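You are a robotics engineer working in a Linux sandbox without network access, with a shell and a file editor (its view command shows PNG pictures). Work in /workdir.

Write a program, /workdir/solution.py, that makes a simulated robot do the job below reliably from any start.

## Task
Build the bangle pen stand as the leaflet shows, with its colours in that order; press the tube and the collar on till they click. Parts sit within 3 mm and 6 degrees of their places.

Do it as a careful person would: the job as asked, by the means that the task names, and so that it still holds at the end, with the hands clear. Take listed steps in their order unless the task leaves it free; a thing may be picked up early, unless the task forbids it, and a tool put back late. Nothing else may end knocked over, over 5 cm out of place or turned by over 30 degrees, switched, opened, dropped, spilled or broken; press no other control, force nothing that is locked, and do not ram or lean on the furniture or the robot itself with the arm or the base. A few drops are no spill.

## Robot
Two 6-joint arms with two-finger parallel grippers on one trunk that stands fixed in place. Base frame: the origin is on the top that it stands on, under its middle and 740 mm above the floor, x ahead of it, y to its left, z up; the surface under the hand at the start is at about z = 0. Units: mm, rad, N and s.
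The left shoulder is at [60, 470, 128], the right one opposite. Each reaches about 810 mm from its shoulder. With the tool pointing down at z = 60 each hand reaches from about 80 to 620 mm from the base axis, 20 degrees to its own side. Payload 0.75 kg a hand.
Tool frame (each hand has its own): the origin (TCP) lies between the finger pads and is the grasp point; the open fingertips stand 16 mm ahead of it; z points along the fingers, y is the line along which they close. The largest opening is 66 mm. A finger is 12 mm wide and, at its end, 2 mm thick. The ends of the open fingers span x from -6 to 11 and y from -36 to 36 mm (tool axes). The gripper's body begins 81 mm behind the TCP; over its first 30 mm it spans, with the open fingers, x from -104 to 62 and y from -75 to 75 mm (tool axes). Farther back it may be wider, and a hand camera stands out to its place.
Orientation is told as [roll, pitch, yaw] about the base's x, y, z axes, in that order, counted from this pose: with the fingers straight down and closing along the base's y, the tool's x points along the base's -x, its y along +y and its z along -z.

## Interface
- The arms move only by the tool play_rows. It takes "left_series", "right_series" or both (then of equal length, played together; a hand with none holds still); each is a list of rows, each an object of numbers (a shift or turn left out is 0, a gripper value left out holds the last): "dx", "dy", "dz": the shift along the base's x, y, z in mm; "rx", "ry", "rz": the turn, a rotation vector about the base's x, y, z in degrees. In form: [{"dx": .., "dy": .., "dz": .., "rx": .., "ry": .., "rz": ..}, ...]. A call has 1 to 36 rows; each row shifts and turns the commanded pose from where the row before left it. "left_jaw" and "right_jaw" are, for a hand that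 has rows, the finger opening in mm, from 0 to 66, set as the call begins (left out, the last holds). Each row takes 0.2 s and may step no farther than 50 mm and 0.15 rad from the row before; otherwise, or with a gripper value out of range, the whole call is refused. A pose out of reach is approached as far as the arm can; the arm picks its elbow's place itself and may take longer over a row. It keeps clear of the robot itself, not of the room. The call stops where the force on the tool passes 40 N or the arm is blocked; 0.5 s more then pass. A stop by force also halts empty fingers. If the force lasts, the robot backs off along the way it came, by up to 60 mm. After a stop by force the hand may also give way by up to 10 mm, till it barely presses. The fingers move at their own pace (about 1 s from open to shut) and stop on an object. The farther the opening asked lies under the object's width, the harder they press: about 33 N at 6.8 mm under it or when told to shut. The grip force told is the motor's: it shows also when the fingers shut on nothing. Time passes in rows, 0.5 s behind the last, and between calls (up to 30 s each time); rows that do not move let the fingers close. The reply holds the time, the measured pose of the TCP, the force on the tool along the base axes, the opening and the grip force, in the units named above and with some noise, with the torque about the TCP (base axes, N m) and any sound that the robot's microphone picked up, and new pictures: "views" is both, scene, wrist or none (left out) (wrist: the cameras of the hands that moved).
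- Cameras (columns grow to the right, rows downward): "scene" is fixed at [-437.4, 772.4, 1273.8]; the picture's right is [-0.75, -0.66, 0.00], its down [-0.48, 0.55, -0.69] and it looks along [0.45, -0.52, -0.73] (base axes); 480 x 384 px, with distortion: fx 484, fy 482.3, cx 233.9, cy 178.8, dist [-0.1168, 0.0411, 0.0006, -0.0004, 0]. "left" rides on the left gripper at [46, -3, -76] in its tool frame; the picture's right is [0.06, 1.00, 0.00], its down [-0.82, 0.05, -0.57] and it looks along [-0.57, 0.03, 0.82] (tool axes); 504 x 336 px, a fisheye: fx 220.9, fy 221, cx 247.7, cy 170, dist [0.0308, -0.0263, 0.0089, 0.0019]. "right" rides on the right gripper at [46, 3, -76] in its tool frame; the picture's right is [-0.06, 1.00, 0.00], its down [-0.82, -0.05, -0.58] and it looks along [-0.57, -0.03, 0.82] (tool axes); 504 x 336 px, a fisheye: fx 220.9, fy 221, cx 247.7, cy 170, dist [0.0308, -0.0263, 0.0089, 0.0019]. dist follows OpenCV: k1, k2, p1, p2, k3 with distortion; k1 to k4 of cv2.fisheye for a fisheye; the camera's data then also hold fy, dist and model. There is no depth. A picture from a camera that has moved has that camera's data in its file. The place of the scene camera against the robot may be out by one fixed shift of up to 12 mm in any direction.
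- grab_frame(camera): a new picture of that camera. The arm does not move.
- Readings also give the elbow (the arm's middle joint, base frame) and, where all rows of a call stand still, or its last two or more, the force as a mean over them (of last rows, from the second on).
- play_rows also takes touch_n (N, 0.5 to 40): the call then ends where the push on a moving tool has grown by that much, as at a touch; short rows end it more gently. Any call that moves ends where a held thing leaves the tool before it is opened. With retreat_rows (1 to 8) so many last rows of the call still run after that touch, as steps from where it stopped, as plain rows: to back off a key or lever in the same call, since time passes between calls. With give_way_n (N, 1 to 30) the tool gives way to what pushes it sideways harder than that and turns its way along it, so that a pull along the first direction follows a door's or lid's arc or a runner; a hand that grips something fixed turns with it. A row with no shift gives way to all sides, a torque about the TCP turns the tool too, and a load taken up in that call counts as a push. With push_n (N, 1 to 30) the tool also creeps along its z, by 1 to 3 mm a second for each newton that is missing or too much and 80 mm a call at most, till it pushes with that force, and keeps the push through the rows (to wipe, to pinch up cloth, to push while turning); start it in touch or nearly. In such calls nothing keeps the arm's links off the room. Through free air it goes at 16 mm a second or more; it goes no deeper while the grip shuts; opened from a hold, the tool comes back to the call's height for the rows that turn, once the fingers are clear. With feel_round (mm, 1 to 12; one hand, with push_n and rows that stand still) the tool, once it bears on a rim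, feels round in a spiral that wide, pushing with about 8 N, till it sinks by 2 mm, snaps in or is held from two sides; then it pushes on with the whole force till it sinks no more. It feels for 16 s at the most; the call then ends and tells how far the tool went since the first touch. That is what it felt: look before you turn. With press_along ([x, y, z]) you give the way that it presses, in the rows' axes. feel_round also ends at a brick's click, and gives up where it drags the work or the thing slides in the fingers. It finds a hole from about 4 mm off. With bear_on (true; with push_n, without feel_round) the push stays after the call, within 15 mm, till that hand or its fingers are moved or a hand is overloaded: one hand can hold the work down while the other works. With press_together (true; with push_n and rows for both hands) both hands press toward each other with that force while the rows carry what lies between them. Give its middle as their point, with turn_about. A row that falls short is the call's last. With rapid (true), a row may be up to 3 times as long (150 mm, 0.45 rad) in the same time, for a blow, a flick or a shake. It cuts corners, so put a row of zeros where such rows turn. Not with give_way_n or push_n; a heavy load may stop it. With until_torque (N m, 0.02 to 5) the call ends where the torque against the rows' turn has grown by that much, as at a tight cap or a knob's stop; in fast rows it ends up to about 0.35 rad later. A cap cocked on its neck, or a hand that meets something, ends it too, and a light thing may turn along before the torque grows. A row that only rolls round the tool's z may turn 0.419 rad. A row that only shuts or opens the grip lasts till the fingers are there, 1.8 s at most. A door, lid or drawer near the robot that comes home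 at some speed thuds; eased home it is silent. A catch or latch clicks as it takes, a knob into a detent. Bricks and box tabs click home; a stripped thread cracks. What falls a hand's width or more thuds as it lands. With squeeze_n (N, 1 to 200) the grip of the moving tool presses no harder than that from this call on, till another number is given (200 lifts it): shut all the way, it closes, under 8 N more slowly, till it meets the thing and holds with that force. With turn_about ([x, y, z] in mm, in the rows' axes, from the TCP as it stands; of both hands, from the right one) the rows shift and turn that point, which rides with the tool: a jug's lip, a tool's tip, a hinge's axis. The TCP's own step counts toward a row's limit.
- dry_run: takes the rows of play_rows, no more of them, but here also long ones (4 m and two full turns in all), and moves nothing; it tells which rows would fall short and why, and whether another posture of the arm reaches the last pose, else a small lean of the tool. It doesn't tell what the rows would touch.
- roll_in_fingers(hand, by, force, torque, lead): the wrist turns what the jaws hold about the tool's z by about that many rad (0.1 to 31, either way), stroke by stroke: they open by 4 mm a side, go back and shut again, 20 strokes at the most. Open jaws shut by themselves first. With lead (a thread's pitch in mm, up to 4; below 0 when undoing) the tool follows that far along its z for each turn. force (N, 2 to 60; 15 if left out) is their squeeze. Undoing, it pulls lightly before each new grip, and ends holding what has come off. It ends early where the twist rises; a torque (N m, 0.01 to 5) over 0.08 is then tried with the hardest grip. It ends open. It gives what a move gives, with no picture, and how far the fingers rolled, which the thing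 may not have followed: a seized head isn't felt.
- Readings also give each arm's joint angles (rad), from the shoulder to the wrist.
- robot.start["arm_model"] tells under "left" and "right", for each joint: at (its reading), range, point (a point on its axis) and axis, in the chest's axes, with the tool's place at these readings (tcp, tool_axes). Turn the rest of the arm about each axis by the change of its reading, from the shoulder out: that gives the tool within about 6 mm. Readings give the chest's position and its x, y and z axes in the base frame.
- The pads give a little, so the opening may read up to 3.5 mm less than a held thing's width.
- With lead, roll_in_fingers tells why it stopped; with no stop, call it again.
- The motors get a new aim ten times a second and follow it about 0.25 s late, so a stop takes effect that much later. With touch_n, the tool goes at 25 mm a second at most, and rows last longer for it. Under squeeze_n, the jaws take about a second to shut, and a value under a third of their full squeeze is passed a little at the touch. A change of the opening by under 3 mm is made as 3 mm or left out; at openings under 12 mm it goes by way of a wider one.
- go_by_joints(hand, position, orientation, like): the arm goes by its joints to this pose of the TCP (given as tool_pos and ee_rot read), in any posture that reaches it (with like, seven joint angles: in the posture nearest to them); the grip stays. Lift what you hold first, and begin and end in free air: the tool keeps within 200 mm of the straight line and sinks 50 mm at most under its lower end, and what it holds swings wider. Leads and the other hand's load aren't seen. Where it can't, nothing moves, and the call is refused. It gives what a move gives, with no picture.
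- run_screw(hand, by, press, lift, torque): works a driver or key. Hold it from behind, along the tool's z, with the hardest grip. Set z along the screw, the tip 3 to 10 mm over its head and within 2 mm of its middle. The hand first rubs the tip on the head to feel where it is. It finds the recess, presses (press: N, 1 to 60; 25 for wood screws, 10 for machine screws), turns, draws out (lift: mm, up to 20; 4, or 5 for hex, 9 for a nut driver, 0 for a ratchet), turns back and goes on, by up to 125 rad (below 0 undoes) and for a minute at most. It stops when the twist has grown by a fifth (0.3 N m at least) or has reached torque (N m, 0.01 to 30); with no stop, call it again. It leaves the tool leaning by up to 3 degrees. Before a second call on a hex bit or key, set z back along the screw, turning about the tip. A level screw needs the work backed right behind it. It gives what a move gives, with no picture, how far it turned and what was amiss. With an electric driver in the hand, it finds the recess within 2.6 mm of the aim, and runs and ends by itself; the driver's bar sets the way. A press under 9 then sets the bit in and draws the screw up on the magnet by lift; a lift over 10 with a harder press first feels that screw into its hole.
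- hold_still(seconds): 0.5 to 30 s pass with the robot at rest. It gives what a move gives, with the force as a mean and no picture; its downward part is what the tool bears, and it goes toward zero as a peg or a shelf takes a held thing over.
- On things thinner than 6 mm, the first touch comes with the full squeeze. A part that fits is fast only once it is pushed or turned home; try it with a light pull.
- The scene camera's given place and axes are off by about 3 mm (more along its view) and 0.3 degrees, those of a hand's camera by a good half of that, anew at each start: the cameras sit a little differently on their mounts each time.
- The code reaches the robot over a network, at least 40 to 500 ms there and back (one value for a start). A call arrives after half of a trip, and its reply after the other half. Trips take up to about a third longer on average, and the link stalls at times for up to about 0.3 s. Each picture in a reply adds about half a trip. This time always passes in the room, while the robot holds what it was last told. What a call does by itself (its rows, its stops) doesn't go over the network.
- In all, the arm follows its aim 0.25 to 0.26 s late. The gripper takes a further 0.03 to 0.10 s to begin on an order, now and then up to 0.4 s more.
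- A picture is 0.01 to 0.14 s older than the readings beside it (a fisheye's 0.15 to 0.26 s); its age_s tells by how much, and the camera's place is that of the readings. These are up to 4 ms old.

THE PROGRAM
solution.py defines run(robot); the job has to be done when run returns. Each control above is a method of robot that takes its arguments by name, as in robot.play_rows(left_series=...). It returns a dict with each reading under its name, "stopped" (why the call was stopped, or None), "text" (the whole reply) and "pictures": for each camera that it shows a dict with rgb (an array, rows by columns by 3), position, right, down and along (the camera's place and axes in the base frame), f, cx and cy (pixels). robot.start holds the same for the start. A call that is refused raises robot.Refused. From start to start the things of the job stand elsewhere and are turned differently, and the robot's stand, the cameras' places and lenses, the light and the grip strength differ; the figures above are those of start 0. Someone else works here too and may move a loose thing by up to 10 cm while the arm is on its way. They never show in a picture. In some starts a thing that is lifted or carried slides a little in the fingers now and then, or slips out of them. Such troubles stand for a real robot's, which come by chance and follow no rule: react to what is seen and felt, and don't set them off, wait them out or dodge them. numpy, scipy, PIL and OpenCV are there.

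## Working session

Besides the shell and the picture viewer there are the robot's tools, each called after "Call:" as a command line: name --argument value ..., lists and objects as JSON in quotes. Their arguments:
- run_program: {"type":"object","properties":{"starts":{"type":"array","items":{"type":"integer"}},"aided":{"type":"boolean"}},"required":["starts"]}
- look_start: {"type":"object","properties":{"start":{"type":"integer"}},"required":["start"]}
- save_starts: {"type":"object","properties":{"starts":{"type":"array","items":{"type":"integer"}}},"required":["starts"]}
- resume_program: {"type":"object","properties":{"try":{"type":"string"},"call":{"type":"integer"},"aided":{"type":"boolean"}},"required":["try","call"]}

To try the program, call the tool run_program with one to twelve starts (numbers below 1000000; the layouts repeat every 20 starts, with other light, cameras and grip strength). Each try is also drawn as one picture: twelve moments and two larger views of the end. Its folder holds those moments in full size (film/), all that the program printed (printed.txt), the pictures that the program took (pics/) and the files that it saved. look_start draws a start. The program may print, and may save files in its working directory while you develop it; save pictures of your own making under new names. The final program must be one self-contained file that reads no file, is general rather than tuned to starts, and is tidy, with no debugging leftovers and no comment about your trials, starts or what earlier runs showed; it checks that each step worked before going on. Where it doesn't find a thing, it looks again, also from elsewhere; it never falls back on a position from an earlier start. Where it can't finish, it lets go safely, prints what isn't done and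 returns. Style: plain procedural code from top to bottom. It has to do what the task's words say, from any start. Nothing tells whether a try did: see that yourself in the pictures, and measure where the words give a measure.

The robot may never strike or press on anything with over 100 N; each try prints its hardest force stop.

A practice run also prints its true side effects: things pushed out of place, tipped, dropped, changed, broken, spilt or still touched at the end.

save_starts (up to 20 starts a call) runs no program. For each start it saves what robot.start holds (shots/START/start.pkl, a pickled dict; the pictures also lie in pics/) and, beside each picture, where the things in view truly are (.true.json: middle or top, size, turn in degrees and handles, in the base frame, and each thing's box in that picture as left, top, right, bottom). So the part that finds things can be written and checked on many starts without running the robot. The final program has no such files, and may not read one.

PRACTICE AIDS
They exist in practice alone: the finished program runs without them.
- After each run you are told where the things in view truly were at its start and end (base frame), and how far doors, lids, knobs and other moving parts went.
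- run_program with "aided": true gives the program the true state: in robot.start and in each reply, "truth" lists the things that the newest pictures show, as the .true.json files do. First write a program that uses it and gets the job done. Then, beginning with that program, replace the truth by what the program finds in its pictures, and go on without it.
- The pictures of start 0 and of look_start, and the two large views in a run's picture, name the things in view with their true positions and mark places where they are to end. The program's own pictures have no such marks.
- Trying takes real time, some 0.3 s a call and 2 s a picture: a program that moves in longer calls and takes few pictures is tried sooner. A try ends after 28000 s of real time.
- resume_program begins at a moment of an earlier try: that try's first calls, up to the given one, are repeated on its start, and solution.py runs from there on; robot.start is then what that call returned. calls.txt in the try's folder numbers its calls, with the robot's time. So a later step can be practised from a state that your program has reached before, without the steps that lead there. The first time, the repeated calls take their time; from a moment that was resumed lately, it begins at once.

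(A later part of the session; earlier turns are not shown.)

```bash
cd /workdir; cat src/p4*.py src/p5*.py
```

```text
# ---------------------------------------------------------------- motion

STIFFNESS = np.array([150, 360, 190, 50, 50, 10]) * 1000.  # N mm per rad


def lag(q, heading):
    """How far the joints come to rest from their command: friction holds them back, and two of them sag."""
    reach = (rot(Y * q[1]) @ UPPER_ARM)[0] + FOREARM * np.sin(q[1] + q[2])
    friction = np.array([2, .034 * reach, 9, 2, 2.5, 2])
    return (np.array([0, .034 * reach + 1, 14, 0, 0, 0]) - heading * friction) / 1000


def new_arm(side, start):
    """An arm's state: its commanded pose, and its errors (joint zeros, tool shift, base shift, camera turn)."""
    q = read_joints(start, side)
    return SimpleNamespace(q=q, command=forward(side, q - lag(q, 0)), offset=np.zeros(6), heading=np.zeros(6),
                           errors=np.zeros(15), camera_shift=np.zeros(3), white=None, opening=start[side + '_width'])


def true_pose(w, side, q=None):
    """Where the tool really is at these joint readings."""
    errors = w.arms[side].errors
    position, axes = forward(side, (w.arms[side].q if q is None else q) + errors[:6])
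    return position + axes @ errors[6:9] + errors[9:12], axes


def true_joints(w, side, pose):
    """The joint readings at which the tool really is at this pose, or None."""
    errors = w.arms[side].errors
    q = joints_for(side, (pose[0] - pose[1] @ errors[6:9] - errors[9:12], pose[1]))
    return None if q is None else q - errors[:6]


def camera_pose(w, pic):
    arm = w.arms[pic['side']]
    mount = pic['mount'][0] + arm.camera_shift, pic['mount'][1] @ rot(arm.errors[12:])
    return compose(true_pose(w, pic['side'], pic['q']), mount)


def take_reply(w, reply):
    w.reply = reply
    sounds = [line for line in reply['text'].splitlines() if line.startswith('heard')]
    w.clicked |= any('snap' in sound or 'click' in sound for sound in sounds)
    for side, arm in w.arms.items():
        q = read_joints(reply, side)
        arm.heading = np.where(abs(q - arm.q) > .0025, np.sign(q - arm.q), arm.heading)
        arm.q, arm.opening = q, reply[side + '_width']


def rows_through(poses, step=35, turn_step=.14):
    """Rows that lead from the first of some poses through the others."""
    rows = []
    for a, b in zip(poses, poses[1:]):
        shift, turn = b[0] - a[0], rotvec(b[1] @ a[1].T)
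        count = int(max(norm(shift) / step, norm(turn) / turn_step)) + 1
        values = np.r_[shift, np.degrees(turn)] / count
        rows += [dict(zip(('dx', 'dy', 'dz', 'rx', 'ry', 'rz'), values.tolist()))] * count
    return rows


def can_reach(w, side, *poses):
    """Asks the robot whether the arm gets to some true poses in turn without meeting its own body."""
    corners = [w.arms[side].q] + [true_joints(w, side, pose) for pose in poses]
    if any(q is None for q in corners):
        return False
    path = [forward(side, q) for a, b in zip(corners, corners[1:]) for q in np.linspace(a, b, 7)[1:]]
    rows = rows_through([w.arms[side].command] + path, np.inf, np.inf)
    return 'fall short' not in w.robot.dry_run(**{side + '_series': rows})['text']


def play(w, side, path, rest=0, jaw=None, step=35, **options):
    """Plays commanded poses as rows, with `rest` still rows at the end. Tells why it stopped, if it did."""
    arm = w.arms[side]
    path = [arm.command] + path
    rows, arm.command = rows_through(path, step) + [{}] * rest, path[-1]
    views = options.pop('views', 'none')
    if jaw is not None:
        options[side + '_jaw'] = float(jaw)
    for first in range(0, len(rows), 36):
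        options[side + '_series'] = rows[first:first + 36]
        take_reply(w, w.robot.play_rows(views=views if first + 36 >= len(rows) else 'none', **options))
        if w.reply['stopped'] or 'out of reach' in w.reply['text']:
            arm.command = read_pose(w.reply, side)
            break
    return w.reply['stopped']


def joint_path(start, end, size=.07):
    return np.linspace(start, end, int(abs(end - start).max() / size) + 2)[1:]


def follow(w, side, path, **options):
    """Takes the joint readings along a path, leading each joint by its friction and sag."""
    arm = w.arms[side]
    commands, last, heading = [], arm.q, arm.heading
    for q in path:
        heading = np.where(abs(q - last) > .001, np.sign(q - last), heading)
        commands.append(q - lag(q, heading) - arm.offset)
        last = q
    before = arm.q
    stopped = play(w, side, [forward(side, q) for q in commands], **options)
    if stopped:
        raise Trouble(f'the {side} arm was stopped: {stopped}')
    arm.offset += .4 * np.clip(arm.q - path[-1], -.015, .015) * (abs(arm.q - before) > .01)


def straight(w, side, pose, **options):
    """Moves the tool in a straight line to a true pose."""
    position, axes = true_pose(w, side)
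    turn = rotvec(pose[1] @ axes.T)
    shares = np.linspace(0, 1, int(max(norm(pose[0] - position) / 12, norm(turn) / .08)) + 2)[1:]
    path = [true_joints(w, side, (position + t * (pose[0] - position), rot(t * turn) @ axes)) for t in shares]
    if any(q is None for q in path):
        raise Trouble('a place is out of reach')
    follow(w, side, path, **options)


def nudge(w, side, pose, point):
    """A short move, counted from the last command, that takes a point of the tool to where `pose` would put it."""
    arm, axes = w.arms[side], true_pose(w, side)[1]
    q, command = true_joints(w, side, (pose[0] + (pose[1] - axes) @ point, axes)), joints_for(side, arm.command)
    if q is None or command is None:
        raise Trouble('a place is out of reach')
    heading = np.where(abs(q - arm.q) > .0007, np.sign(q - arm.q), arm.heading)
    lead = (lag(q, arm.heading) - lag(q, heading)) * [.7, .7, .7, 0, .5, 0]
    stopped = play(w, side, [forward(side, command + q - arm.q + lead)], step=2.5)
    arm.heading = heading
    return stopped


def miss(w, side, pose, point):
    """How far a point of the tool is from where `pose` would put it."""
    position, axes = true_pose(w, side)
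    return position - pose[0] + (axes - pose[1]) @ point


def backed(pose, way, distance):
    return pose[0] - distance * way, pose[1]


def glide(w, side, pose, point=16 * Z, way=-Z, size=5):
    """Closes in on a pose along a way, in short moves that correct the drift. Gives how far short the tool stays."""
    stalled, corrections = 0, 0
    off = miss(w, side, pose, point)
    while stalled < 9 and corrections < 3 and (off @ way < -1.5 or norm(np.cross(off, way)) > 1.3):
        left = -off @ way
        step = size if left > size + 1.5 else max(left, 0)
        stopped = nudge(w, side, backed(pose, way, left - step), point)
        off = miss(w, side, pose, point)
        advance = max(left + off @ way, 0)
        stalled = 9 if stopped else 0 if advance > .6 * step else stalled + step - advance
        corrections += step < 1.5
    return -off @ way


def set_jaw(w, side, opening, **options):
    """Opens or shuts the fingers with the arm at rest, and gives the opening that they come to."""
    play(w, side, [], rest=2 + int(abs(w.arms[side].opening - opening) / 14), jaw=opening, **options)
    return w.arms[side].opening


def look(w, side):
    """Takes a picture. Of the earlier ones, only what the calibration needs is kept."""
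    play(w, side, [], rest=1, views='wrist')
    w.pics = [{key: pic[key] for key in ('side', 'q', 'mount', 'sightings')} for pic in w.pics]
    w.pics.append(read_picture(w, side, w.reply))
    return w.pics[-1]


def raised(pose, height):
    return pose[0] + Z * height, pose[1]


def press(w, side, pose, force):
    """Aims at a true pose, and beyond it by just the joints' give under a downward force at the fingertips."""
    arm, q = w.arms[side], true_joints(w, side, pose)
    if q is None:
        raise Trouble('a place is out of reach')
    (position, axes), points, directions = chain(side, q + arm.errors[:6])
    torque = np.cross(directions, position + 16 * axes[:, 2] - points) @ (-force * Z)
    command = q + torque / STIFFNESS - lag(q, np.sign(torque) * (abs(torque) > 300)) - arm.offset
    return play(w, side, [forward(side, command)], step=4, rest=1)


# ---------------------------------------------------------------- room for the arms

# Radius and half height.
SIZES = dict(dict.fromkeys(BANGLES + [SPARE], (29.5, 7.5)), foot=(53, 13), collar=(29.5, 5.5), tube=(24.5, 42),
             divider=(21.5, 46))
# Height of the axis of a part on its side.
LYING = dict(dict.fromkeys(BANGLES + ['collar'], 29.5), tube=24.5, divider=15.5)
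LEAFLET_LEAN = np.radians(27)


def hand_points(opening):
    """Points on the outside of the fingers, the gripper's body, its camera and the wrist (tool frame)."""
    points = [(x, sign * (opening / 2 + y), 16 - back) for back in (0, 6, 13, 22, 35, 52, 74) for sign in (1, -1)
              for x in (-6 - .35 * back, 0, min(8 + .27 * back, 25)) for y in (.1 * back, 2.2 + .42 * back)]
    points += itertools.product((-45, -12, 22), (-75, -45, -15, 15, 45, 75), (-81, -111))
    points += itertools.product((-104, -75), (-22, 0, 22), (-81, -111))
    points += itertools.product((32, 62), (-24, 0, 24), (-68, -90, -115))
    points += [(50 * np.cos(a), 50 * np.sin(a), z) for a in np.arange(8) * np.pi / 4 for z in (-150, -190, -230)]
    return np.array(points, float)


FINGER_POINTS = 84
WIDE, NARROW = 66, 16
HAND_POINTS = {opening: hand_points(opening) for opening in (WIDE, NARROW)}


def opening_for(name):
    """How far the fingers are open next to a part: the divider is held by one vane."""
    return NARROW if name == 'divider' else WIDE


def body_points(pose, opening=WIDE):
    return HAND_POINTS[opening] @ pose[1].T + pose[0]


def part_points(name, pose):
    radius, half = SIZES[name]
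    return np.vstack([circle(radius, height, 8)[0] for height in (-half, 0, half)]) @ pose[1].T + pose[0]


def gap_to(points, name, pose):
    local = (points - pose[0]) @ pose[1]
    out, up = np.hypot(local[:, 0], local[:, 1]) - SIZES[name][0], abs(local[:, 2]) - SIZES[name][1]
    return (np.hypot(np.maximum(out, 0), np.maximum(up, 0)) + np.minimum(np.maximum(out, up), 0)).min()


def ground(w, points):
    """Height of the board or the table under some points."""
    return BOARD_TOP * (abs(points[..., :2] - w.parts['foot'][0][:2] - [40, 0]) < [143, 283]).all(-1)


def grounded(w, name, pose):
    """A part's pose, raised if it would lie within the board or the table."""
    (radius, half), rise = SIZES[name], abs(pose[1][2, 2])
    tilted = half * rise + radius * norm(pose[1][:2, 2]) - 1
    lowest = max(ground(w, pose[0]) + half, tilted) if rise > .7 else ground(w, pose[0]) + LYING[name]
    return raised(pose, max(lowest - pose[0][2], 0))


def clearance(w, points, but=()):
    """The least gap from some points to the parts, the robot's mast and shoulders, and the leaflet behind the board."""
    x, y, z = points.T
    behind = max(pose[0][0] + (195 if name == 'foot' else SIZES[name][0] + 5) for name, pose in w.parts.items()) - x
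    mast = np.hypot(x + .4 * np.maximum(z - 80, 0), y) - np.interp(z, (80, 130), (54, 32))
    shoulders = np.hypot(x - 60, abs(y) - 470) - np.interp(z, (75, 110), (110, 60))
    gaps = [(behind * np.cos(LEAFLET_LEAN) + z * np.sin(LEAFLET_LEAN)).min(), mast.min(), shoulders.min()]
    return min(gaps + [gap_to(points, name, pose) for name, pose in w.parts.items() if name not in but])


def strain(side, q):
    """How awkward a posture is: 0 is easy; infinite where a joint, the wrist's lock or the elbow's room bars it."""
    if q is None:
        return np.inf
    margins = np.r_[q - JOINT_LOW, JOINT_HIGH - q, q[2] - .42, q[4] - .2]
    elbow_out = 470 - (300 * np.sin(q[1]) + 59.5 * np.cos(q[1]) - 59.5) * np.sin(q[0])
    if margins.min() < .07 or elbow_out > (550 if side == 'right' else 620):
        return np.inf
    return 60 * (np.maximum(.45 - margins, 0) ** 2).sum() + .5 * abs(q[5]) + abs(q[3])


def strain_at(w, side, *poses):
    return max(strain(side, true_joints(w, side, pose)) for pose in poses)


def other(side):
    return 'left' if side == 'right' else 'right'


def crowding(w, side, path):
    """How much too near the hand, with what it holds, comes to anything along a joint path; 0 if the way is clear."""
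    total, held = 0, w.held.get(side)
    for q in path:
        pose = true_pose(w, side, q)
        points = body_points(pose)
        if held:
            points = np.vstack([points, part_points(held.name, compose(pose, held.pose))])
        gaps = [clearance(w, points), points[:, 2].min() - 21]
        if other(side) in w.held:
            gaps.append(gap_to(points, *held_part(w, other(side))))
        total += max(14 - min(gaps), 0) ** 2 + 20 * (strain(side, q) == np.inf)
    return total


def travel(w, side, pose, **options):
    """Goes to a true pose: straight up, across by the joints at a height where the way is clear, and straight down."""
    start, end = true_pose(w, side), true_joints(w, side, pose)
    if end is None:
        raise Trouble('a place is out of reach')
    near = norm(pose[0] - start[0]) < 60 and norm(rotvec(pose[1] @ start[1].T)) < .6
    paths = []
    for back, height in itertools.product((0, 50), (0, 140, 170, 200, 250)[not near:]):
        columns = [[true_joints(w, side, raised(p, up)) for up in np.linspace(0, max(height - p[0][2], 0), 5)]
                   for p in (backed(start, start[1][:, 2], back), pose)]
        rise, sink = ([q for q in column if strain(side, q) < np.inf] for column in columns)
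        corners = [w.arms[side].q] + rise + ([home_joints(side)] if height > 200 else []) + sink[::-1] + [end]
        path = np.vstack([joint_path(a, b) for a, b in zip(corners, corners[1:]) if abs(a - b).max() > 1e-4] or [end])
        paths.append((crowding(w, side, path[1:-2]), path))
        if paths[-1][0] == 0:
            break
    follow(w, side, min(paths, key=lambda option: option[0])[1], **options)


def home_joints(side):
    return joints_for(side, (np.array([300, 360 * SIDES[side], 230.]), aim(-.4 * SIDES[side])))


def park(w, side):
    if abs(w.arms[side].q - home_joints(side)).max() > .1:
        travel(w, side, true_pose(w, side, home_joints(side)))


# ---------------------------------------------------------------- choice of grips

def end_grip(name, lean, depth=None):
    """The tool's pose in a part's frame, over its top: across a round part, or on one vane of the divider."""
    axes = aim(0, lean)
    aside = 13.5 - 8 * lean if name == 'divider' else 0
    depth = depth or GRIP_DEPTH[name] + 4 * lean ** 2
    return Z * depth - X * aside - 15 * axes[:, 2], axes


def turns_of(name):
    """The turns about its axis at which a part may be held, and may end."""
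    return np.radians(np.arange(0, 360, 90 if name == 'divider' else 10))


def spun(pose, turn):
    """A pose turned about its own z."""
    return pose[0], pose[1] @ rot(Z * turn)


def over_foot(w, height, turn=0.):
    return np.r_[w.parts['foot'][0][:2], height], rot(Z * turn)


def plan_placing(w, side, name, grip):
    """The cost of putting a part in its place with this grip, and the part's best turn about the stand's axis."""
    options = []
    for turn in turns_of(name):
        low, high = (compose(over_foot(w, height, turn), grip) for height in (SEAT[name], ABOVE[name]))
        cost = strain_at(w, side, low, high)
        if cost < np.inf:
            points = body_points(low)
            gap = min(clearance(w, points, w.built + [name]), clearance(w, points[FINGER_POINTS:], [name]) + 8)
            options.append((cost + 3 * max(15 - gap, 0) + 100 * (gap < 3), turn))
    return min(options, default=(np.inf, 0.))


def grasp_cost(w, side, name, pose):
    """The cost of taking a part with the tool at `pose`, coming from above. What has been tried costs more."""
    cost = strain_at(w, side, pose, raised(pose, HOVER))
    if cost == np.inf:
        return cost
    points = body_points(pose, opening_for(name))
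    gap = min(clearance(w, points + Z * up, [name]) for up in (0, HOVER / 2, HOVER))
    low = points[:, 2] - ground(w, points)
    cost += 15 * sum(norm(pose[0] - tried[0]) < 12 and norm(rotvec(pose[1] @ tried[1].T)) < .35 for tried in w.tried)
    return cost + 2 * max(14 - gap, 0) + 100 * (gap < 2) + 100 * (low.min() < .5 or low[36:].min() < 8)


def plan_top_grasp(w, name):
    """The part's pose, the arm and the grip for taking it by its top: either face, for a bangle on its edge."""
    faces = [w.parts[name]]
    if name in BANGLES and not is_upright(faces[0]):
        faces.append(compose(faces[0], (np.zeros(3), rot(X * np.pi))))
    leans = np.radians(range(0, 29, 7) if name == 'divider' else range(-49, 50, 7))
    options = []
    for lean, side in itertools.product(sorted(leans, key=abs), SIDES):
        if any(option[0] < 25 * abs(lean) for option in options):
            break
        placing = plan_placing(w, side, name, end_grip(name, lean))[0] + 25 * abs(lean)
        for face, turn in itertools.product(faces, turns_of(name)) if placing < np.inf else ():
            grip = compose(spun(ORIGIN, turn), end_grip(name, lean))
            options.append((placing + grasp_cost(w, side, name, compose(face, grip)), face, side, grip))
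    return cheapest(options, name)


def cheapest(options, name):
    best = min(options, key=lambda option: option[0], default=[np.inf])
    if best[0] >= 100:
        raise Trouble(f'there is no room to take the {name}')
    return best[1:]


def plan_side_grasp(w, name):
    """The part's pose, the arm and the grip for taking it by its lower half, leaving its top to the other hand."""
    position, axes = w.parts[name]
    heading = np.arctan2(axes[1, 2], axes[0, 2])
    short, cants = (23, [45, -45]) if name == 'divider' else (4, [0, 15, -15, 30, -30])
    choices = list(itertools.product((-14, -24, -6), np.radians([0, 15, 30, -15]), (0, np.pi), np.radians(cants)))
    options = []
    for side in SIDES:
        placing = min(plan_placing(w, other(side), name, end_grip(name, lean))[0] + 25 * lean
                      for lean in np.radians([0, 7, 14, 21]))
        for along, lean, roll, cant in choices:
            tool = rot(axes[:, 2] * cant) @ aim(heading, lean, roll)
            pose = position + along * axes[:, 2] - short * tool[:, 2], tool
            cost = placing + grasp_cost(w, side, name, pose)
            cost += abs(along + 14) / 4 + 5 * abs(lean) + 10 * abs(cant) + 5 * (lean < 0)
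            options.append((cost, w.parts[name], side, compose(inverse(w.parts[name]), pose)))
    return cheapest(options, name)


def plan_handover(w, giver):
    """Where the held part is offered top first, and the other hand's grip on it."""
    held, taker = w.held[giver], other(giver)
    name, turns = held.name, np.radians(np.arange(0, 360, 15))
    lean = min(np.radians([0, 7, 14, 21]), key=lambda a: plan_placing(w, taker, name, end_grip(name, a))[0] + 25 * a)
    grips = [compose(spun(ORIGIN, turn), end_grip(name, lean)) for turn in turns_of(name)]
    pair_gaps = [norm(body_points(grip)[:, None] - body_points(inverse(held.pose))).min() for grip in grips]
    headings, rises = np.radians([60, 90, 120]), np.radians([15, 35, 55])
    options = []
    for x, z, heading, rise in itertools.product((220, 280, 340), (130, 170), headings, rises):
        part = np.array([x, 0., z]), rot(Z * heading * SIDES[taker]) @ rot(Y * (np.pi / 2 - rise))
        giving, turn = min((strain_at(w, giver, compose(spun(part, turn), inverse(held.pose))), turn) for turn in turns)
        if giving == np.inf:
            continue
        part = spun(part, turn)
        approaches = [(compose(part, grip), compose(backed(part, part[1][:, 2], -HOVER), grip)) for grip in grips]
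        taking, k = min((strain_at(w, taker, *poses) + 2 * max(22 - pair_gaps[k], 0), k)
                        for k, poses in enumerate(approaches))
        hands = [compose(part, inverse(held.pose)), *approaches[k]]
        points = np.vstack([body_points(pose) for pose in hands] + [part_points(name, part)])
        gap = min(clearance(w, points), points[:, 2].min() - BOARD_TOP)
        options.append((giving + taking + z / 40 + 2 * max(30 - gap, 0) + 100 * (gap < 12), part, grips[k]))
    return cheapest(options, name)


def plan_setting_down(w, side):
    """A free place on the board for the held part: as it should rest or, failing that, as it hangs in the fingers."""
    held = w.held[side]
    places = list(itertools.product(range(-60, 141, 40), range(-240, 241, 40), np.radians(range(0, 360, 30))))
    options = []
    for resting, penalty in ((held.resting, 0), (DOWN @ held.pose[1], 40)):
        for dx, dy, turn in places:
            part = grounded(w, held.name, (over_foot(w, 0)[0] + [dx, dy, 0], rot(Z * turn) @ resting))
            gap = clearance(w, np.vstack([part[0], part_points(held.name, part)]))
            if gap > 15:
                cost = grasp_cost(w, side, held.name, compose(part, inverse(held.pose)))
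                options.append((cost + max(50 - gap, 0) / 15 + penalty, part))
        if any(cost < 40 for cost, _ in options):
            break
    return cheapest(options, held.name)[0]
```

```bash
cd /workdir; cat src/p6*.py src/p7*.py src/p8*.py
```

```text
# ---------------------------------------------------------------- looking around

# Places of the left tool (the right one mirrors them): x, y, z, then heading, lean and roll in degrees.
SURVEY = [(320, 250, 220, 10, 20, 20), (330, 290, 190, -50, 0, -30), (210, 300, 220, 25, -22, 0),
          (170, 230, 200, -35, -12, 0), (200, 60, 200, -85, -10, 0), (330, 40, 200, -35, 15, 0),
          (300, 150, 190, -130, -15, 0)]


def survey_pose(side, view, lift):
    x, y, z, heading, lean, roll = view
    s = SIDES[side]
    return np.array([x, s * y, z + lift]), aim(*np.radians([s * heading, lean, s * roll]))


def survey(w):
    """Looks over the board with both hands, calibrates them and finds the parts; if need be, again from higher up."""
    replies = [(side, w.reply) for side in SIDES]
    follow(w, 'right', joint_path(w.arms['right'].q, home_joints('right')))
    for lift in (0, 30):
        for side in SIDES:
            for view in SURVEY:
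                path = joint_path(w.arms[side].q, joints_for(side, survey_pose(side, view, lift)))
                follow(w, side, path, rest=2, views='wrist')
                replies.append((side, w.reply))
            follow(w, side, joint_path(w.arms[side].q, home_joints(side)))
        w.pics = [read_picture(w, side, reply) for side, reply in replies]
        for side in SIDES:
            calibrate_camera(w, side)
        w.pics = [read_picture(w, side, reply) for side, reply in replies]
        if first_calibration(w):
            find(w, w.pics, 'tube')
            find(w, w.pics, 'divider')
            return
    raise Trouble('the foot is not to be seen')


def held_part(w, side):
    """Name and pose of the part in a hand."""
    held = w.held[side]
    return held.name, compose(true_pose(w, side), held.pose)


def refit(w, pic, name):
    """Fits a loose part near its noted place."""
    pose = w.parts[name]
    if name == 'tube':
        return refit_tube(w, [pic], pose)
    if name in ROUND_PARTS and is_upright(pose):
        return refit_round([pic], name, pose[0])
    return best_fit([pic], name, [pose], [6, 6, 2, .02, .02, .15])


def observe(w, side):
    """Takes a picture, refines the calibration with it, and notes loose parts that have been moved into its view."""
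    pic = look(w, side)
    scene = hidden(pic, [held_part(w, hand) for hand in w.held] + [(name, w.parts[name]) for name in w.built[1:]])
    confirmed = add_sightings(w, scene)
    pic['sightings'] = scene['sightings']
    calibrate(w, [2, 1, 1])
    scene['pose'] = pic['pose']
    for name in set(ROUND_PARTS + ['divider']) - set(confirmed + w.built + [held.name for held in w.held.values()]):
        if name == 'divider' and name in w.parts and refit(w, scene, name):
            continue
        fit = seek(w, [scene], name)
        if fit and fit.match > .7 and fit.view > .7 and angle(pic['pose'][0] - fit.pose[0], Z) < 1:
            if norm(fit.pose[0] - w.parts.get(name, fit.pose)[0]) < 150:
                note_part(w, name, fit.pose)
    return pic, scene


def look_at(w, point, distance=150):
    """Takes a picture of a point from above it, with the hand that gets there more easily; None if neither does."""
    options = []
    for side, lean, back in itertools.product(SIDES, np.radians([0, 15, 30, 45]), (0, 50)):
        toward = unit((point - shoulder(side)) * [1, 1, 0])
        axes = aim(np.arctan2(toward[1], toward[0]), lean)
        pose = point - back * toward - distance * axes[:, 2], axes
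        gap = clearance(w, body_points(pose))
        cost = strain_at(w, side, pose) + 10 * lean + back / 10 + max(40 - gap, 0) + 100 * (gap < 15)
        options.append((cost, side, pose))
    cost, side, pose = min(options, key=lambda option: option[0])
    if cost < 100:
        park(w, other(side))
        travel(w, side, pose, rest=2, jaw=WIDE)
        return observe(w, side)[1]


def search(w, name, near):
    """Looks for a part over the board and around it, beginning near to where it was."""
    places = [over_foot(w, 30)[0] + [x, y, 0] for x in (-190, -80, 30, 140) for y in range(-360, 361, 120)]
    for place in [np.r_[near[:2], 30]] + sorted(places, key=lambda place: norm(place - near)):
        scene = look_at(w, place, 170)
        if scene and find(w, [scene], name):
            return
    raise Trouble(f'the {name} is not to be seen')


def feels_part(w, side):
    """Whether a round part keeps the fingers apart. The divider is too thin to be felt."""
    return w.arms[side].opening > 40


def fit_held(w, side, pic):
    """Measures how the part sits in the hand, where it may have slid or swung. Tells whether the picture shows it."""
    held, tool = w.held[side], true_pose(w, side)
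    view = dict(pic, pose=compose(inverse(tool), pic['pose']))
    slack = [4, .7, 4, .03, .15, .03] if held.name == 'divider' else [4, 1, 4, .06, .15, .1]
    good = .8 if held.name in ('tube', 'divider') else .6
    pad, down = 10 * Z, -tool[1][2] * [1, 0, 1]
    from_pad = held.pose[0] - pad, held.pose[1]
    shifted = [compose((pad + slide * down, rot(Y * turn)), from_pad)
               for slide in (0, 5, 10) for turn in np.radians(range(-80, 81, 8))]
    for guesses, least in (([held.pose], .45), (shifted, .6)):
        fit = best_fit([view], held.name, guesses, slack, least, 120, good)
        if fit and fit.view > .38 and norm((fit.pose[0] - pad) @ fit.pose[1] - from_pad[0] @ from_pad[1]) < 25:
            held.pose = fit.pose
            return True
    return False


def measure_held(w, side):
    """Takes a picture and measures the held part; raises Trouble if that is gone or can't be made out."""
    name = w.held[side].name
    pic, scene = observe(w, side)
    if name != 'divider' and not feels_part(w, side):
        raise Trouble(f'the {name} has left the hand')
    if not fit_held(w, side, pic):
        raise Trouble(f'the {name} is not to be seen in the hand')
    return scene


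def stand_axis(w, scene):
    """Where a picture shows the middle of the foot, which has some play between its pegs."""
    place = w.parts['foot'][0]
    foot = fit_part([scene], 'foot', w.parts['foot'], [3, 3, .7, .005, .005, .005], (6, 3, 2))
    if foot.view > .4 and foot.match > .55:
        place = foot.pose[0]
    return place[:2]


# ---------------------------------------------------------------- handling the parts

def forget(w, name):
    """Drops a part from the known ones, keeping only where to look for it first."""
    w.mark_of.pop(name, None)
    if name in w.parts:
        w.last_seen[name] = w.parts.pop(name)[0]


def close_on(w, side, name, pose, grip, way, resting=np.eye(3)):
    """Closes in on a part at `pose` and shuts the fingers on it; `resting` is how it may be set down with this grip."""
    if opening_for(name) < WIDE:
        set_jaw(w, side, opening_for(name))
    if glide(w, side, compose(pose, grip), way=way, size=6) > 5:
        raise Trouble(f'something stops the fingers short of the {name}')
    opening = set_jaw(w, side, 0, squeeze_n=SQUEEZE[name])
    width = 1 if name == 'divider' else 2 * SIZES[name][0] - 1
    if abs(opening - width) > 4 or w.reply[side + '_grip_force'] < 2:
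        raise Trouble(f'the fingers have missed the {name}')
    position, axes = compose(inverse(true_pose(w, side)), pose)
    w.held[side] = SimpleNamespace(name=name, pose=(position * [1, 0, 1], axes), resting=resting)


def let_go(w, side, way, distance):
    """Takes the strain off the arm, opens the fingers and draws the hand back against the way it came."""
    arm = w.arms[side]
    play(w, side, [forward(side, arm.q - lag(arm.q, 0) - arm.offset)], step=3)
    set_jaw(w, side, opening_for(w.held.pop(side).name))
    straight(w, side, backed(true_pose(w, side), way, distance))


def reach_for(w, side, name, planned, grip, way):
    """Brings the open hand up to a loose part, looking twice on the way.

    Gives the part's pose, or None if it has moved or the arm can't get there.
    """
    w.parts[name] = planned
    w.tried.append(compose(planned, grip))
    park(w, other(side))
    if not can_reach(w, side, backed(w.tried[-1], way, HOVER), w.tried[-1]):
        return None
    travel(w, side, backed(w.tried[-1], way, HOVER), rest=2, jaw=WIDE)
    for distance in (22, None):
        scene = observe(w, side)[1]
        fit = refit(w, scene, name)
        if not fit:
            forget(w, name)
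            find(w, [scene], name)
            return None
        pose = grounded(w, name, fit.pose)
        if norm(pose[0] - planned[0]) > 8 or norm(rotvec(pose[1] @ planned[1].T)) > .2:
            note_part(w, name, pose)
            return None
        if distance:
            straight(w, side, backed(compose(pose, grip), way, distance), rest=2)
    return pose


def hand_over(w, giver):
    """Offers the held part top first, and takes it with the other hand."""
    taker, name = other(giver), w.held[giver].name
    part, grip = plan_handover(w, giver)
    travel(w, giver, compose(part, inverse(w.held[giver].pose)), rest=2)
    measure_held(w, giver)
    part = held_part(w, giver)[1]
    way = -part[1][:, 2]
    travel(w, taker, backed(compose(part, grip), way, HOVER), rest=2, jaw=WIDE)
    for distance in (30, None):
        fit = best_fit([observe(w, taker)[0]], name, [part], [3, 3, 3, .02, .02, .02], .6, 45)
        if fit and norm(fit.pose[0] - part[0]) < 10 and angle(fit.pose[1][:, 2], -way) < .1:
            part, way = fit.pose, -fit.pose[1][:, 2]
        if distance:
            straight(w, taker, backed(compose(part, grip), way, distance), rest=2)
    close_on(w, taker, name, part, grip, way)
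    let_go(w, giver, true_pose(w, giver)[1][:, 2], 55)
    measure_held(w, taker)
    park(w, giver)
    return taker


def pick_up(w, name):
    """Takes a loose part, and gives the arm that then holds it by its top."""
    for _ in range(12):
        if name not in w.parts:
            search(w, name, w.last_seen.get(name, w.parts['foot'][0]))
        w.parts[name] = grounded(w, name, w.parts[name])
        by_top = is_upright(w.parts[name]) or name in ROUND_PARTS
        pose, side, grip = plan_top_grasp(w, name) if by_top else plan_side_grasp(w, name)
        way = -pose[1][:, 2] if is_upright(pose) else compose(pose, grip)[1][:, 2] if name == 'divider' else -Z
        pose = reach_for(w, side, name, pose, grip, way)
        if pose:
            close_on(w, side, name, pose, grip, way, np.eye(3) if by_top else pose[1])
            forget(w, name)
            straight(w, side, raised(true_pose(w, side), HOVER), rest=2)
            measure_held(w, side)
            return side if by_top else hand_over(w, side)
    raise Trouble(f'the {name} cannot be taken')


def bring_above(w, side):
    """Takes the held part upright above the stand, and gives its turn about the stand's axis."""
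    held = w.held[side]
    cost, turn = plan_placing(w, side, held.name, inverse(held.pose))
    if cost >= 100:
        raise Trouble(f'the {held.name} is held awkwardly')
    travel(w, side, compose(over_foot(w, ABOVE[held.name], turn), inverse(held.pose)), rest=2)
    return turn


def put_on(w, side, name):
    """Lowers the held part into its place on the stand, and lets go."""
    held, turn = w.held[side], bring_above(w, side)

    def tilt():
        return angle(held_part(w, side)[1][1][:, 2], Z)

    def tool_for(height):
        return compose((np.r_[centre, height], rot(Z * turn)), inverse(held.pose))

    def lower_to(height, size):
        glide(w, side, tool_for(height), held.pose[0] - SIZES[name][1] * held.pose[1][:, 2], size=size)

    for attempt in range(8):
        centre = stand_axis(w, measure_held(w, side))
        if tilt() > .25:
            turn = bring_above(w, side)
            continue
        if norm(rotvec(tool_for(0)[1] @ true_pose(w, side)[1].T)) > .025:
            straight(w, side, tool_for(ENTRY[name] + 17), rest=2)
        lower_to(ENTRY[name] + 10, 6)
        centre = stand_axis(w, measure_held(w, side))
        if tilt() > .05 and attempt < 2:
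            continue
        lower_to(max(ENTRY[name] - 10, SEAT[name]), 4)
        measure_held(w, side)
        height = held_part(w, side)[1][0][2]
        if w.clicked or (height < ENTRY[name] - 3.5 and tilt() < .2):
            break
        straight(w, side, raised(true_pose(w, side), ENTRY[name] + 18 - height), rest=2)
    else:
        raise Trouble(f'the {name} does not go on')
    centre = w.parts['foot'][0][:2]
    glide(w, side, tool_for(SEAT[name] + 8), size=12)
    glide(w, side, tool_for(SEAT[name] - .5))
    if name == 'divider':
        let_go(w, side, rot(Z * turn) @ unit(X - 3 * Z), 50)
    else:
        let_go(w, side, -Z, ABOVE[name] - SEAT[name])


def press_home(w, name):
    """Presses the tube or the collar with the fingertips, harder and harder, till it clicks."""
    depth, opening = PRESS_GRIP[name]
    options = [(plan_placing(w, side, name, end_grip(name, lean, depth)), side, lean)
               for side in SIDES for lean in np.radians([0, 7, 14])]
    (_, turn), side, lean = min(options, key=lambda option: option[0][0] + 25 * option[2])
    grip = end_grip(name, lean, depth)
    park(w, other(side))
    travel(w, side, compose(over_foot(w, ABOVE[name], turn), grip), rest=2, jaw=WIDE)
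    pose = compose((np.r_[stand_axis(w, observe(w, side)[1]), SEAT[name]], rot(Z * turn)), grip)
    set_jaw(w, side, opening, squeeze_n=200)
    glide(w, side, raised(pose, -2))
    for force in (8, 16, 24, 32):
        height = miss(w, side, pose, 16 * Z)[2]
        if w.clicked or height < -8 or press(w, side, raised(pose, height), force):
            break
    if name == 'tube':
        set_jaw(w, side, 6)
    straight(w, side, raised(pose, 45))


def lift_to(w, side, height):
    """Lifts the tool straight up to some height, or as far as the arm gets."""
    pose = true_pose(w, side)
    for up in np.arange(height - pose[0][2], 5, -15):
        if strain_at(w, side, raised(pose, up)) < np.inf:
            straight(w, side, raised(pose, up))
            break


def set_down(w, side):
    """Puts the held part on a free place of the board."""
    held = w.held[side]
    part = plan_setting_down(w, side)
    pose = compose(part, inverse(held.pose))
    lift_to(w, side, 200)
    travel(w, side, raised(pose, HOVER), rest=2)
    glide(w, side, pose)
    note_part(w, held.name, part)
    let_go(w, side, -Z, HOVER)


def free_hands(w):
    """After a mishap: sets down what a hand still holds, opens the fingers and lifts them clear."""
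    for side in sorted(SIDES, key=lambda side: side in w.held):
        if side in w.held:
            name, pose = held_part(w, side)
            w.last_seen[name] = pose[0]
            try:
                if fit_held(w, side, look(w, side)) and name == 'divider' or feels_part(w, side):
                    set_down(w, side)
            except Trouble as trouble:
                print(f'{name}: {trouble}')
            w.held.pop(side, None)
        if w.arms[side].opening < WIDE - 3:
            set_jaw(w, side, WIDE)
        lift_to(w, side, 160)


# ---------------------------------------------------------------- the job

def view_stand(w, side):
    """A picture of the stand from aslant."""
    toward = unit((w.parts['foot'][0] - shoulder(side)) * [1, 1, 0])
    pose = over_foot(w, 160)[0] - 70 * toward, aim(np.arctan2(toward[1], toward[0]), .1)
    park(w, other(side))
    travel(w, side, pose, rest=2, jaw=WIDE)
    return observe(w, side)


def is_in_place(w, side, name):
    """Looks whether a part sits in its place on the stand."""
    pic, scene = view_stand(w, side)
    seat = np.r_[stand_axis(w, scene), SEAT[name]], np.eye(3)
    if name in BANGLES:
        bands = [facing(pic, seat, 28, heights, .2) for heights in ((1, 4, 7), (17, 20))]
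        colours = [seen_at(pic, colour_map(pic, name), band) for band in bands]
        there, above = (colour.sum() / max(len(colour), 1) for colour in colours)
        return there > max(.35, above)
    fit = fit_part([pic], name, seat, [2, 2, 4, .03, .03, .1], (6, 3, 2), DIVIDER_TOP if name == 'divider' else None)
    return fit.match > .45 and norm(fit.pose[0] - seat[0]) < 7 and angle(fit.pose[1][:, 2], Z) < .12


def put_in_place(w, name):
    """Takes a part to its place once, and tells whether it is there afterwards."""
    side = 'left' if w.parts['foot'][0][1] > 0 else 'right'
    try:
        side = pick_up(w, name)
        put_on(w, side, name)
    except Trouble as trouble:
        print(f'{name}: {trouble}')
        forget(w, name)
        free_hands(w)
    return is_in_place(w, side, name) or is_in_place(w, other(side), name)


def add_part(w, name):
    """Gets a part into its place, beginning afresh when that goes wrong, and presses it home if it has to click."""
    w.clicked, w.tried = False, []
    for _ in range(ATTEMPTS):
        if put_in_place(w, name):
            break
        w.tumbled.add(name)
    else:
        raise Trouble(f'the {name} is not in its place')
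    forget(w, name)
    w.parts[name] = over_foot(w, SEAT[name])
    w.built.append(name)
    if name in PRESS_GRIP:
        for _ in range(4):
            if not w.clicked:
                press_home(w, name)
        if not w.clicked:
            raise Trouble(f'the {name} has not clicked')


def withdraw(w):
    """Lets go of whatever is held, and takes both hands away from the work."""
    try:
        free_hands(w)
        for side in SIDES if 'foot' in w.parts else ():
            park(w, side)
    except (Trouble, w.robot.Refused) as trouble:
        print(f'The hands stay where they are: {trouble}.')
        for side in SIDES:
            set_jaw(w, side, WIDE)


def run(robot):
    w = SimpleNamespace(robot=robot, reply=robot.start, arms={side: new_arm(side, robot.start) for side in SIDES},
                        pics=[], marks=[], mark_of={}, parts={}, last_seen={}, tried=[], held={}, built=['foot'],
                        tumbled=set(), clicked=False)
    todo = ['tube'] + BANGLES + ['divider', 'collar']
    try:
        survey(w)
        while todo:
            add_part(w, todo[0])
            todo.pop(0)
        print('The pen stand is built.')
    except (Trouble, robot.Refused) as trouble:
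        print(f'Stopped: {trouble}. Not done: {", ".join(todo)}.')
    withdraw(w)
```

```bash
cd /workdir; cat dev/s39.py dev/s30.py dev/dbg.py dev/inject.py dev/sm.py
```

```text
from s30 import *
import copy
def setup(run,n,rgb=None):
    d=pickle.load(open(f'/workdir/runs/{run}/log.pkl','rb'));w=SimpleNamespace(arms=d['arms'],held={})
    for s in SIDES:
        w.arms[s].white=None;w.arms[s].white=np.median([revive2(w,p)['white'] for p in d['pics'][:16] if p['side']==s],0)
    p=dict([p for p in d['pics'] if p.get('n')==n][0])
    if rgb: p['rgb']=cv2.imread(rgb)[:,:,::-1]
    pic=revive2(w,p);w.arms[p['side']].q=pic['q']
    return w,pic,d
if __name__=='__main__':
  ims=[]
  for run,n,m,name,rgb in (('039_start217',33,58,'tube',None),('039_start217',33,58,'tube','/workdir/runs/035_start217/pics/044_right.png'),('039_start215',233,233,'pink','/workdir/runs/035_start215/pics/293_right.png')):
    w,pic,d=setup(run,n,rgb);pose=[x for x in d['notes'] if x[1]==m][0][4]
    w.held['right']=SimpleNamespace(name=name,pose=pose)
    t=time.time();ok=fit_held(w,'right',pic);P=w.held['right'].pose
    W=held_part(w,'right')[1];f=fit_part([pic],name,W,[1,1,1,.01,.01,.01])
    print(ok,pose[0],P[0],P[1][:,2]*57.3,'world',W[0],np.degrees(angle(W[1][:,2],Z)),f.match,f.view,time.time()-t)
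    ims.append(crop(pic,W[0],90,3,[outline(SHAPES[name],compose(inverse(W),pic['pose'])[0])[0]@W[1].T+W[0]]))
  montage(ims,3,1,'/workdir/m.png')
from lib import *
def held_view(run,n,rgb=None):
    d=pickle.load(open(f'/workdir/runs/{run}/log.pkl','rb'));w=SimpleNamespace(arms=d['arms'])
    p=dict([p for p in d['pics'] if p.get('n')==n][0])
    if rgb: p['rgb']=cv2.imread(rgb)[:,:,::-1]
    for k in ('left','right'): pass
    pic=revive2(w,p)
    return dict(pic,pose=compose(inverse(true_pose(w,p['side'],pic['q'])),pic['pose'])),d
def revive2(w,p):
    if not hasattr(w.arms[p['side']],'white'): w.arms[p['side']].white=None
    tool=forward(p['side'],p['q']);P,R=compose(tool,p['mount'])
    raw=dict(p['lens'],rgb=p['rgb'],position=P,right=R[:,0],down=R[:,1],along=R[:,2])
    e=Rotation.from_matrix(tool[1]@DOWN.T).as_euler('xyz');s=p['side']
    return read_picture(w,s,{'pictures':{s:raw},s+'_tool_pos':tool[0],s+'_ee_rot':e,s+'_width':p['opening'],s+'_joint angles':np.insert(p['q'],2,0)})
if __name__=='__main__':
    ims=[]
    for rgb in (None,'/workdir/runs/035_start215/pics/293_right.png'):
        v,d=held_view('039_start215',233,rgb)
        pose=[x for x in d['notes'] if x[1]==233][0][4]
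        f=best_fit([v],'pink',[pose],[4,1,4,.06,.15,.1],0,120,.6);print(f.match,f.view,f.pose[0],f.pose[1][:,2]*57.3,compose(inverse(f.pose),v['pose'])[0])
        P=outline(SHAPES['pink'],compose(inverse(f.pose),v['pose'])[0])[0]@f.pose[1].T+f.pose[0]
        ims.append(crop(v,f.pose[0],75,6,[P]))
    cv2.imwrite('/workdir/m.png',np.hstack(ims))


# ======== dev only
import pickle,time,os,traceback
np.set_printoptions(precision=1,suppress=True,linewidth=200)
import builtins
def print(*a,**k):
    with open('log.txt','a') as f: builtins.print(*a,**k,file=f)
    s=' '.join(map(str,a))
    if s.startswith(('END','Stopped','The ')): builtins.print(s[:110])
class Spy:
    def __init__(s,robot,n=0): s.r=robot;s.n=n;s.start=robot.start;s.Refused=robot.Refused;s.log=[];s.truth={}
    def __getattr__(s,k):
        def f(**kw):
            r=getattr(s.r,k)(**kw);s.n+=1
            s.log.append((s.n,k,kw,{a:b for a,b in r.items() if a!='pictures'}))
            for t in r.get('truth') or []: s.truth[t['name']]=t
            extra=[l for l in r['text'].split('\n') if not l.startswith(('every row','left_','right_','clock','chest','left joints','right joints','truth','stops so far'))]
            if r['stopped'] or extra: print(f'   !![{s.n}]',' / '.join(extra)[:300])
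            return r
        return f
def slim(p): return {k:(v.astype(np.uint8) if k=='rgb' else v) for k,v in p.items() if k not in('maps','plan','saturation','hue','free')}
def checkpoint(w,tag):
    d={k:v for k,v in vars(w).items() if k not in('robot','reply')}
    d['pics']=[{k:v for k,v in slim(p).items() if k!='rgb'} for p in w.pics];d['n']=w.robot.n
    pickle.dump(d,open(f'ck_{tag}.pkl','wb'));print('== checkpoint',tag,'call',w.robot.n,'t',w.reply['clock'])
def restore(robot,path):
    d=pickle.load(open(path,'rb'));w=SimpleNamespace(**d);w.robot=Spy(robot,d['n']);w.reply=robot.start
    w.tried=[];w.tumbled=getattr(w,'tumbled',set())
    for a in w.arms.values():
        if not hasattr(a,'offset'): a.offset=np.zeros(6)
    return w
def dump(w):
    pickle.dump(dict(log=w.robot.log,pics=PICS,arms=w.arms,parts=w.parts,notes=NOTES),open('log.pkl','wb'))
NOTES=[];PICS=[]
def draw(pic,items,scale=2):
    im=cv2.resize(np.ascontiguousarray(pic['rgb'][:,:,::-1].astype(np.uint8)),None,fx=scale,fy=scale,interpolation=cv2.INTER_CUBIC)
    for name,pose in items:
        sh=SHAPES[name] if isinstance(name,str) else name
        P=outline(sh,compose(inverse(pose),pic['pose'])[0])[0]
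        for u in pixels(pic,P@pose[1].T+pose[0]): cv2.circle(im,tuple(np.round(((u+.5)*scale-.5)*16).astype(int)),12,(0,255,0),-1,cv2.LINE_AA,4)
    return im[::-1,::-1].copy()
def show(w,tag,pic,*items): cv2.imwrite(f'v{w.robot.n:03d}_{tag}.jpg',draw(pic,items))
def fmt(pose): return f'{pose[0]} {np.degrees(rotvec(pose[1]))}'
def tilt(pose): return f'{pose[0]} ax{pose[1][:,2]*57.3}'
def status(w,side,tag=''):
    r=w.reply;print(f'   {tag} [{w.robot.n}] tcp',true_pose(w,side)[0],'lag',(read_pose(r,side)[0]-w.arms[side].command[0]),'F',r[side+'_wrist_force'],'w',r[side+'_width'],r[side+'_grip_force'])
def truth(w,name):
    for k,t in w.robot.truth.items():
        if name in k and 'thin' not in k: return t['centre'],t['tilt'],t['yaw'],t['foot_top_z']
def wrap(fn,before=None,after=None):
    f=globals()[fn]
    def g(*a,**k):
        if before: before(*a,**k)
        try: r=f(*a,**k)
        except Trouble as e:
            if not getattr(e,'told',0): print('   XX',fn,e);e.told=1
            raise
        if after: after(r,*a,**k)
        return r
    globals()[fn]=g
LAST={}
def _fit(r,pics,name,*a,**k):
    if name not in LAST or r.match>LAST[name].match: LAST[name]=r
wrap('fit_part',after=_fit)
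wrap('hand_over',lambda w,s:print('  handover',s))
def _held(r,w,side):
    n,P=held_part(w,side);f=LAST.get(n);foot=np.r_[w.parts['foot'][0][:2],0]
    print(f'  [{w.robot.n}] held',side[0],n,tilt(w.held[side].pose),'m%.2f v%.2f'%(f.match,f.view),'| rel',tilt((P[0]-foot,P[1])),'w',w.arms[side].opening,truth(w,n) or '')
    NOTES.append(('held',w.robot.n,len(w.pics)-1,n,w.held[side].pose,P,truth(w,n),truth(w,'foot')))
    show(w,'held_'+n,w.pics[-1],(n,P),('foot',w.parts['foot']))
wrap('measure_held',lambda w,s:LAST.clear(),_held)
def _refit(r,w,pic,name):
    if TARGET[0]==name:
        print(f'  [{w.robot.n}] refit',name,r and (tilt(r.pose),r.pose[0]-w.parts[name][0],round(float(r.match),2),round(float(r.view),2)),truth(w,name) or '')
        show(w,'see_'+name,pic,(name,r.pose if r else w.parts[name]))
wrap('refit',after=_refit)
TARGET=[None]
def _pick(w,name): TARGET[0]=name;checkpoint(w,name)
wrap('add_part',_pick)
wrap('put_on',lambda w,s,n:checkpoint(w,'put_'+n))
wrap('press_home',lambda w,n:checkpoint(w,'press_'+n))
wrap('reach_for',lambda w,s,n,p,g,way:print('  reach',s,n,'lean %.0f'%np.degrees(angle(g[1][:,2],-Z))))
wrap('close_on',None,lambda r,w,s,n,*p:status(w,s,'closed'))
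wrap('glide',None,lambda r,w,s,p,point=16*Z,**k:print(f'   [{w.robot.n}] glide {r:.1f}',miss(w,s,p,point)))
wrap('press',None,lambda r,w,s,p,F,**k:status(w,s,f'press {F}'))
wrap('stand_axis',None,lambda r,w,s:print('   axis',r-w.parts['foot'][0][:2]))
def _note(w,name,pose):
    if name in w.parts and len(w.pics)>16 and norm(w.parts[name][0]-pose[0])>4: print('   MOVED',name,w.parts[name][0],pose[0],truth(w,name) or '')
wrap('note_part',_note)
wrap('search',lambda w,n,p:print('  SEARCH',n,p),lambda r,w,n,p:print('  SEARCH found',w.robot.n,tilt(w.parts[n]),truth(w,n) or ''))
def _inplace(r,w,side,name):
    f=LAST.get(name);foot=np.r_[w.parts['foot'][0][:2],0];pic=w.pics[-1]
    if name in BANGLES:
        out='%.2f'%seen_at(pic, colour_map(pic, name), facing(pic, over_foot(w,SEAT[name]), 28, (1, 4, 7), .2)).mean()
        print(f'  [{w.robot.n}] inplace',name,r,out,truth(w,name) or '',truth(w,'foot') or '');show(w,'check_'+name,pic,(name,over_foot(w,SEAT[name])))
    else:
        print(f'  [{w.robot.n}] inplace',name,r,fmt((f.pose[0]-foot,f.pose[1])),'m%.2f v%.2f'%(f.match,f.view),truth(w,name) or '',truth(w,'foot') or '');show(w,'check_'+name,pic,(name,f.pose))
    if not r: print('NOT IN PLACE',name,w.robot.n)
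wrap('is_in_place',None,_inplace)
wrap('stand_axis',lambda w,s:[LAST.pop(k) for k in list(LAST) if k not in [h.name for h in w.held.values()]])
wrap('observe',None,lambda r,w,s:PICS.append(dict(slim(r[0]),n=w.robot.n)))
W=[]
wrap('survey',lambda w:(W.append(w),setattr(w,'robot',Spy(w.robot))),lambda r,w:(PICS.extend(map(slim,w.pics)),print({n:p[0] for n,p in w.parts.items()})))
_run=run
def run(robot):
    try: _run(robot)
    finally: dump(W[0]);print('END calls',W[0].robot.n,'t',W[0].reply['clock'],'built',len(W[0].built),'MB',__import__('resource').getrusage(0).ru_maxrss//1024,'cpu',int(time.process_time()))


# ======== dev only: deliberate drops, to exercise the recovery
PLAN={}
PHASE=[None]
def _phase(p):
    def f(*a,**k): PHASE[0]=p
    return f
wrap('close_on',None,lambda r,w,s,n,*p:PHASE.__setitem__(0,'lift' if len(w.held)==1 else 'both'))
wrap('hand_over',_phase('offer'))
wrap('put_on',_phase('carry'))
wrap('let_go',_phase(None))
wrap('free_hands',_phase(None))
def _mh(r,w,side):
    if PHASE[0]=='carry': PHASE[0]='hover'
wrap('measure_held',None,_mh)
_take=Spy.__getattr__
def _get(s,k):
    f=_take(s,k)
    if k!='play_rows': return f
    def g(**kw):
        w=W[0]
        for side,held in w.held.items():
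            rows=kw.get(side+'_series');todo=PLAN.get(held.name)
            if rows and any(rows) and todo and todo[0][0]==PHASE[0]:
                phase,share=todo.pop(0);n=int(len(rows)*share)
                if n: f(**{side+'_series':rows[:n]})
                f(**{side+'_series':[{}]*3,side+'_jaw':66. if held.name!='divider' else 20.})
                r=f(**{side+'_series':[{}]*5,side+'_jaw':0.})
                print('   XX INJECT',held.name,phase,r[side+'_tool_pos'],truth(w,held.name))
                return f(**dict(kw,**{side+'_series':rows[n:]}))
        return f(**kw)
    return g
Spy.__getattr__=_get
def make_plan(robot):
    rng=np.random.default_rng(int(abs(robot.start['left_tool_pos'][0]*10+robot.start['right_wrist_force'][0]*1e5+robot.start['left_wrist_force'][1]*1e7)))
    for name,phase in [(rng.choice(BANGLES[:2]),'carry'),(rng.choice(BANGLES[2:]),'hover'),('divider',str(rng.choice(['carry','lift']))),('collar',str(rng.choice(['carry','hover'])))]:
        PLAN[str(name)]=[(phase,rng.uniform(.3,.7))]
    print('   XX PLAN',{k:(v[0][0],round(v[0][1],1)) for k,v in PLAN.items()})
_run2=run
def run(robot):
    make_plan(robot);_run2(robot)
ATTEMPTS=3
import sys,glob,re
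for run in sorted(glob.glob(f'/workdir/runs/{sys.argv[1]}*')):
    L=open(run+'/log.txt').read().split('\n');print('##',run.split('/')[-1],[l for l in L if l.startswith('END')])
    out=[]
    for l in L:
        m=re.search(r'checkpoint (\w+) call (\d+)',l)
        if m and '_' not in m[1]: out.append(f'\n  {m[1][:3]}@{m[2]}')
        m=re.search(r'reach (\w)\w+ \w+ lean (\d+)',l)
        if m: out.append(m[1]+m[2])
        m=re.search(r' held .*? m([\d.]+) ',l)
        if m: out.append(m[1][1:] if m[1][0]=='0' else '1')
        m=re.search(r'inplace \w+ (\w)\w+ (.*)',l)
        if m: out.append('IN:'+m[1]+' '+re.sub(r'\.0\b|, \[[^\]]*\]\)|\(|,','',m[2]))
        m=re.search(r'press (\d+) ',l)
        if m and 'tcp' in l: out.append('P'+m[1])
        if 'heard' in l: out.append(l.split('heard:')[1].strip().upper())
        elif '!![' in l: out.append('!!'+l[5:70])
        if 'XX' in l or 'MOVED' in l or 'SEARCH f' in l: out.append('{'+l.strip()[:110]+'}')
    s=' '.join(out)
    print(s if len(sys.argv)>2 else '\n'.join(l[:400] for l in s.split('\n') if re.search(r'\{|!!|IN:F|THUD',l) or l.count(' .')>(9 if 'tub' in l else 5)))
```

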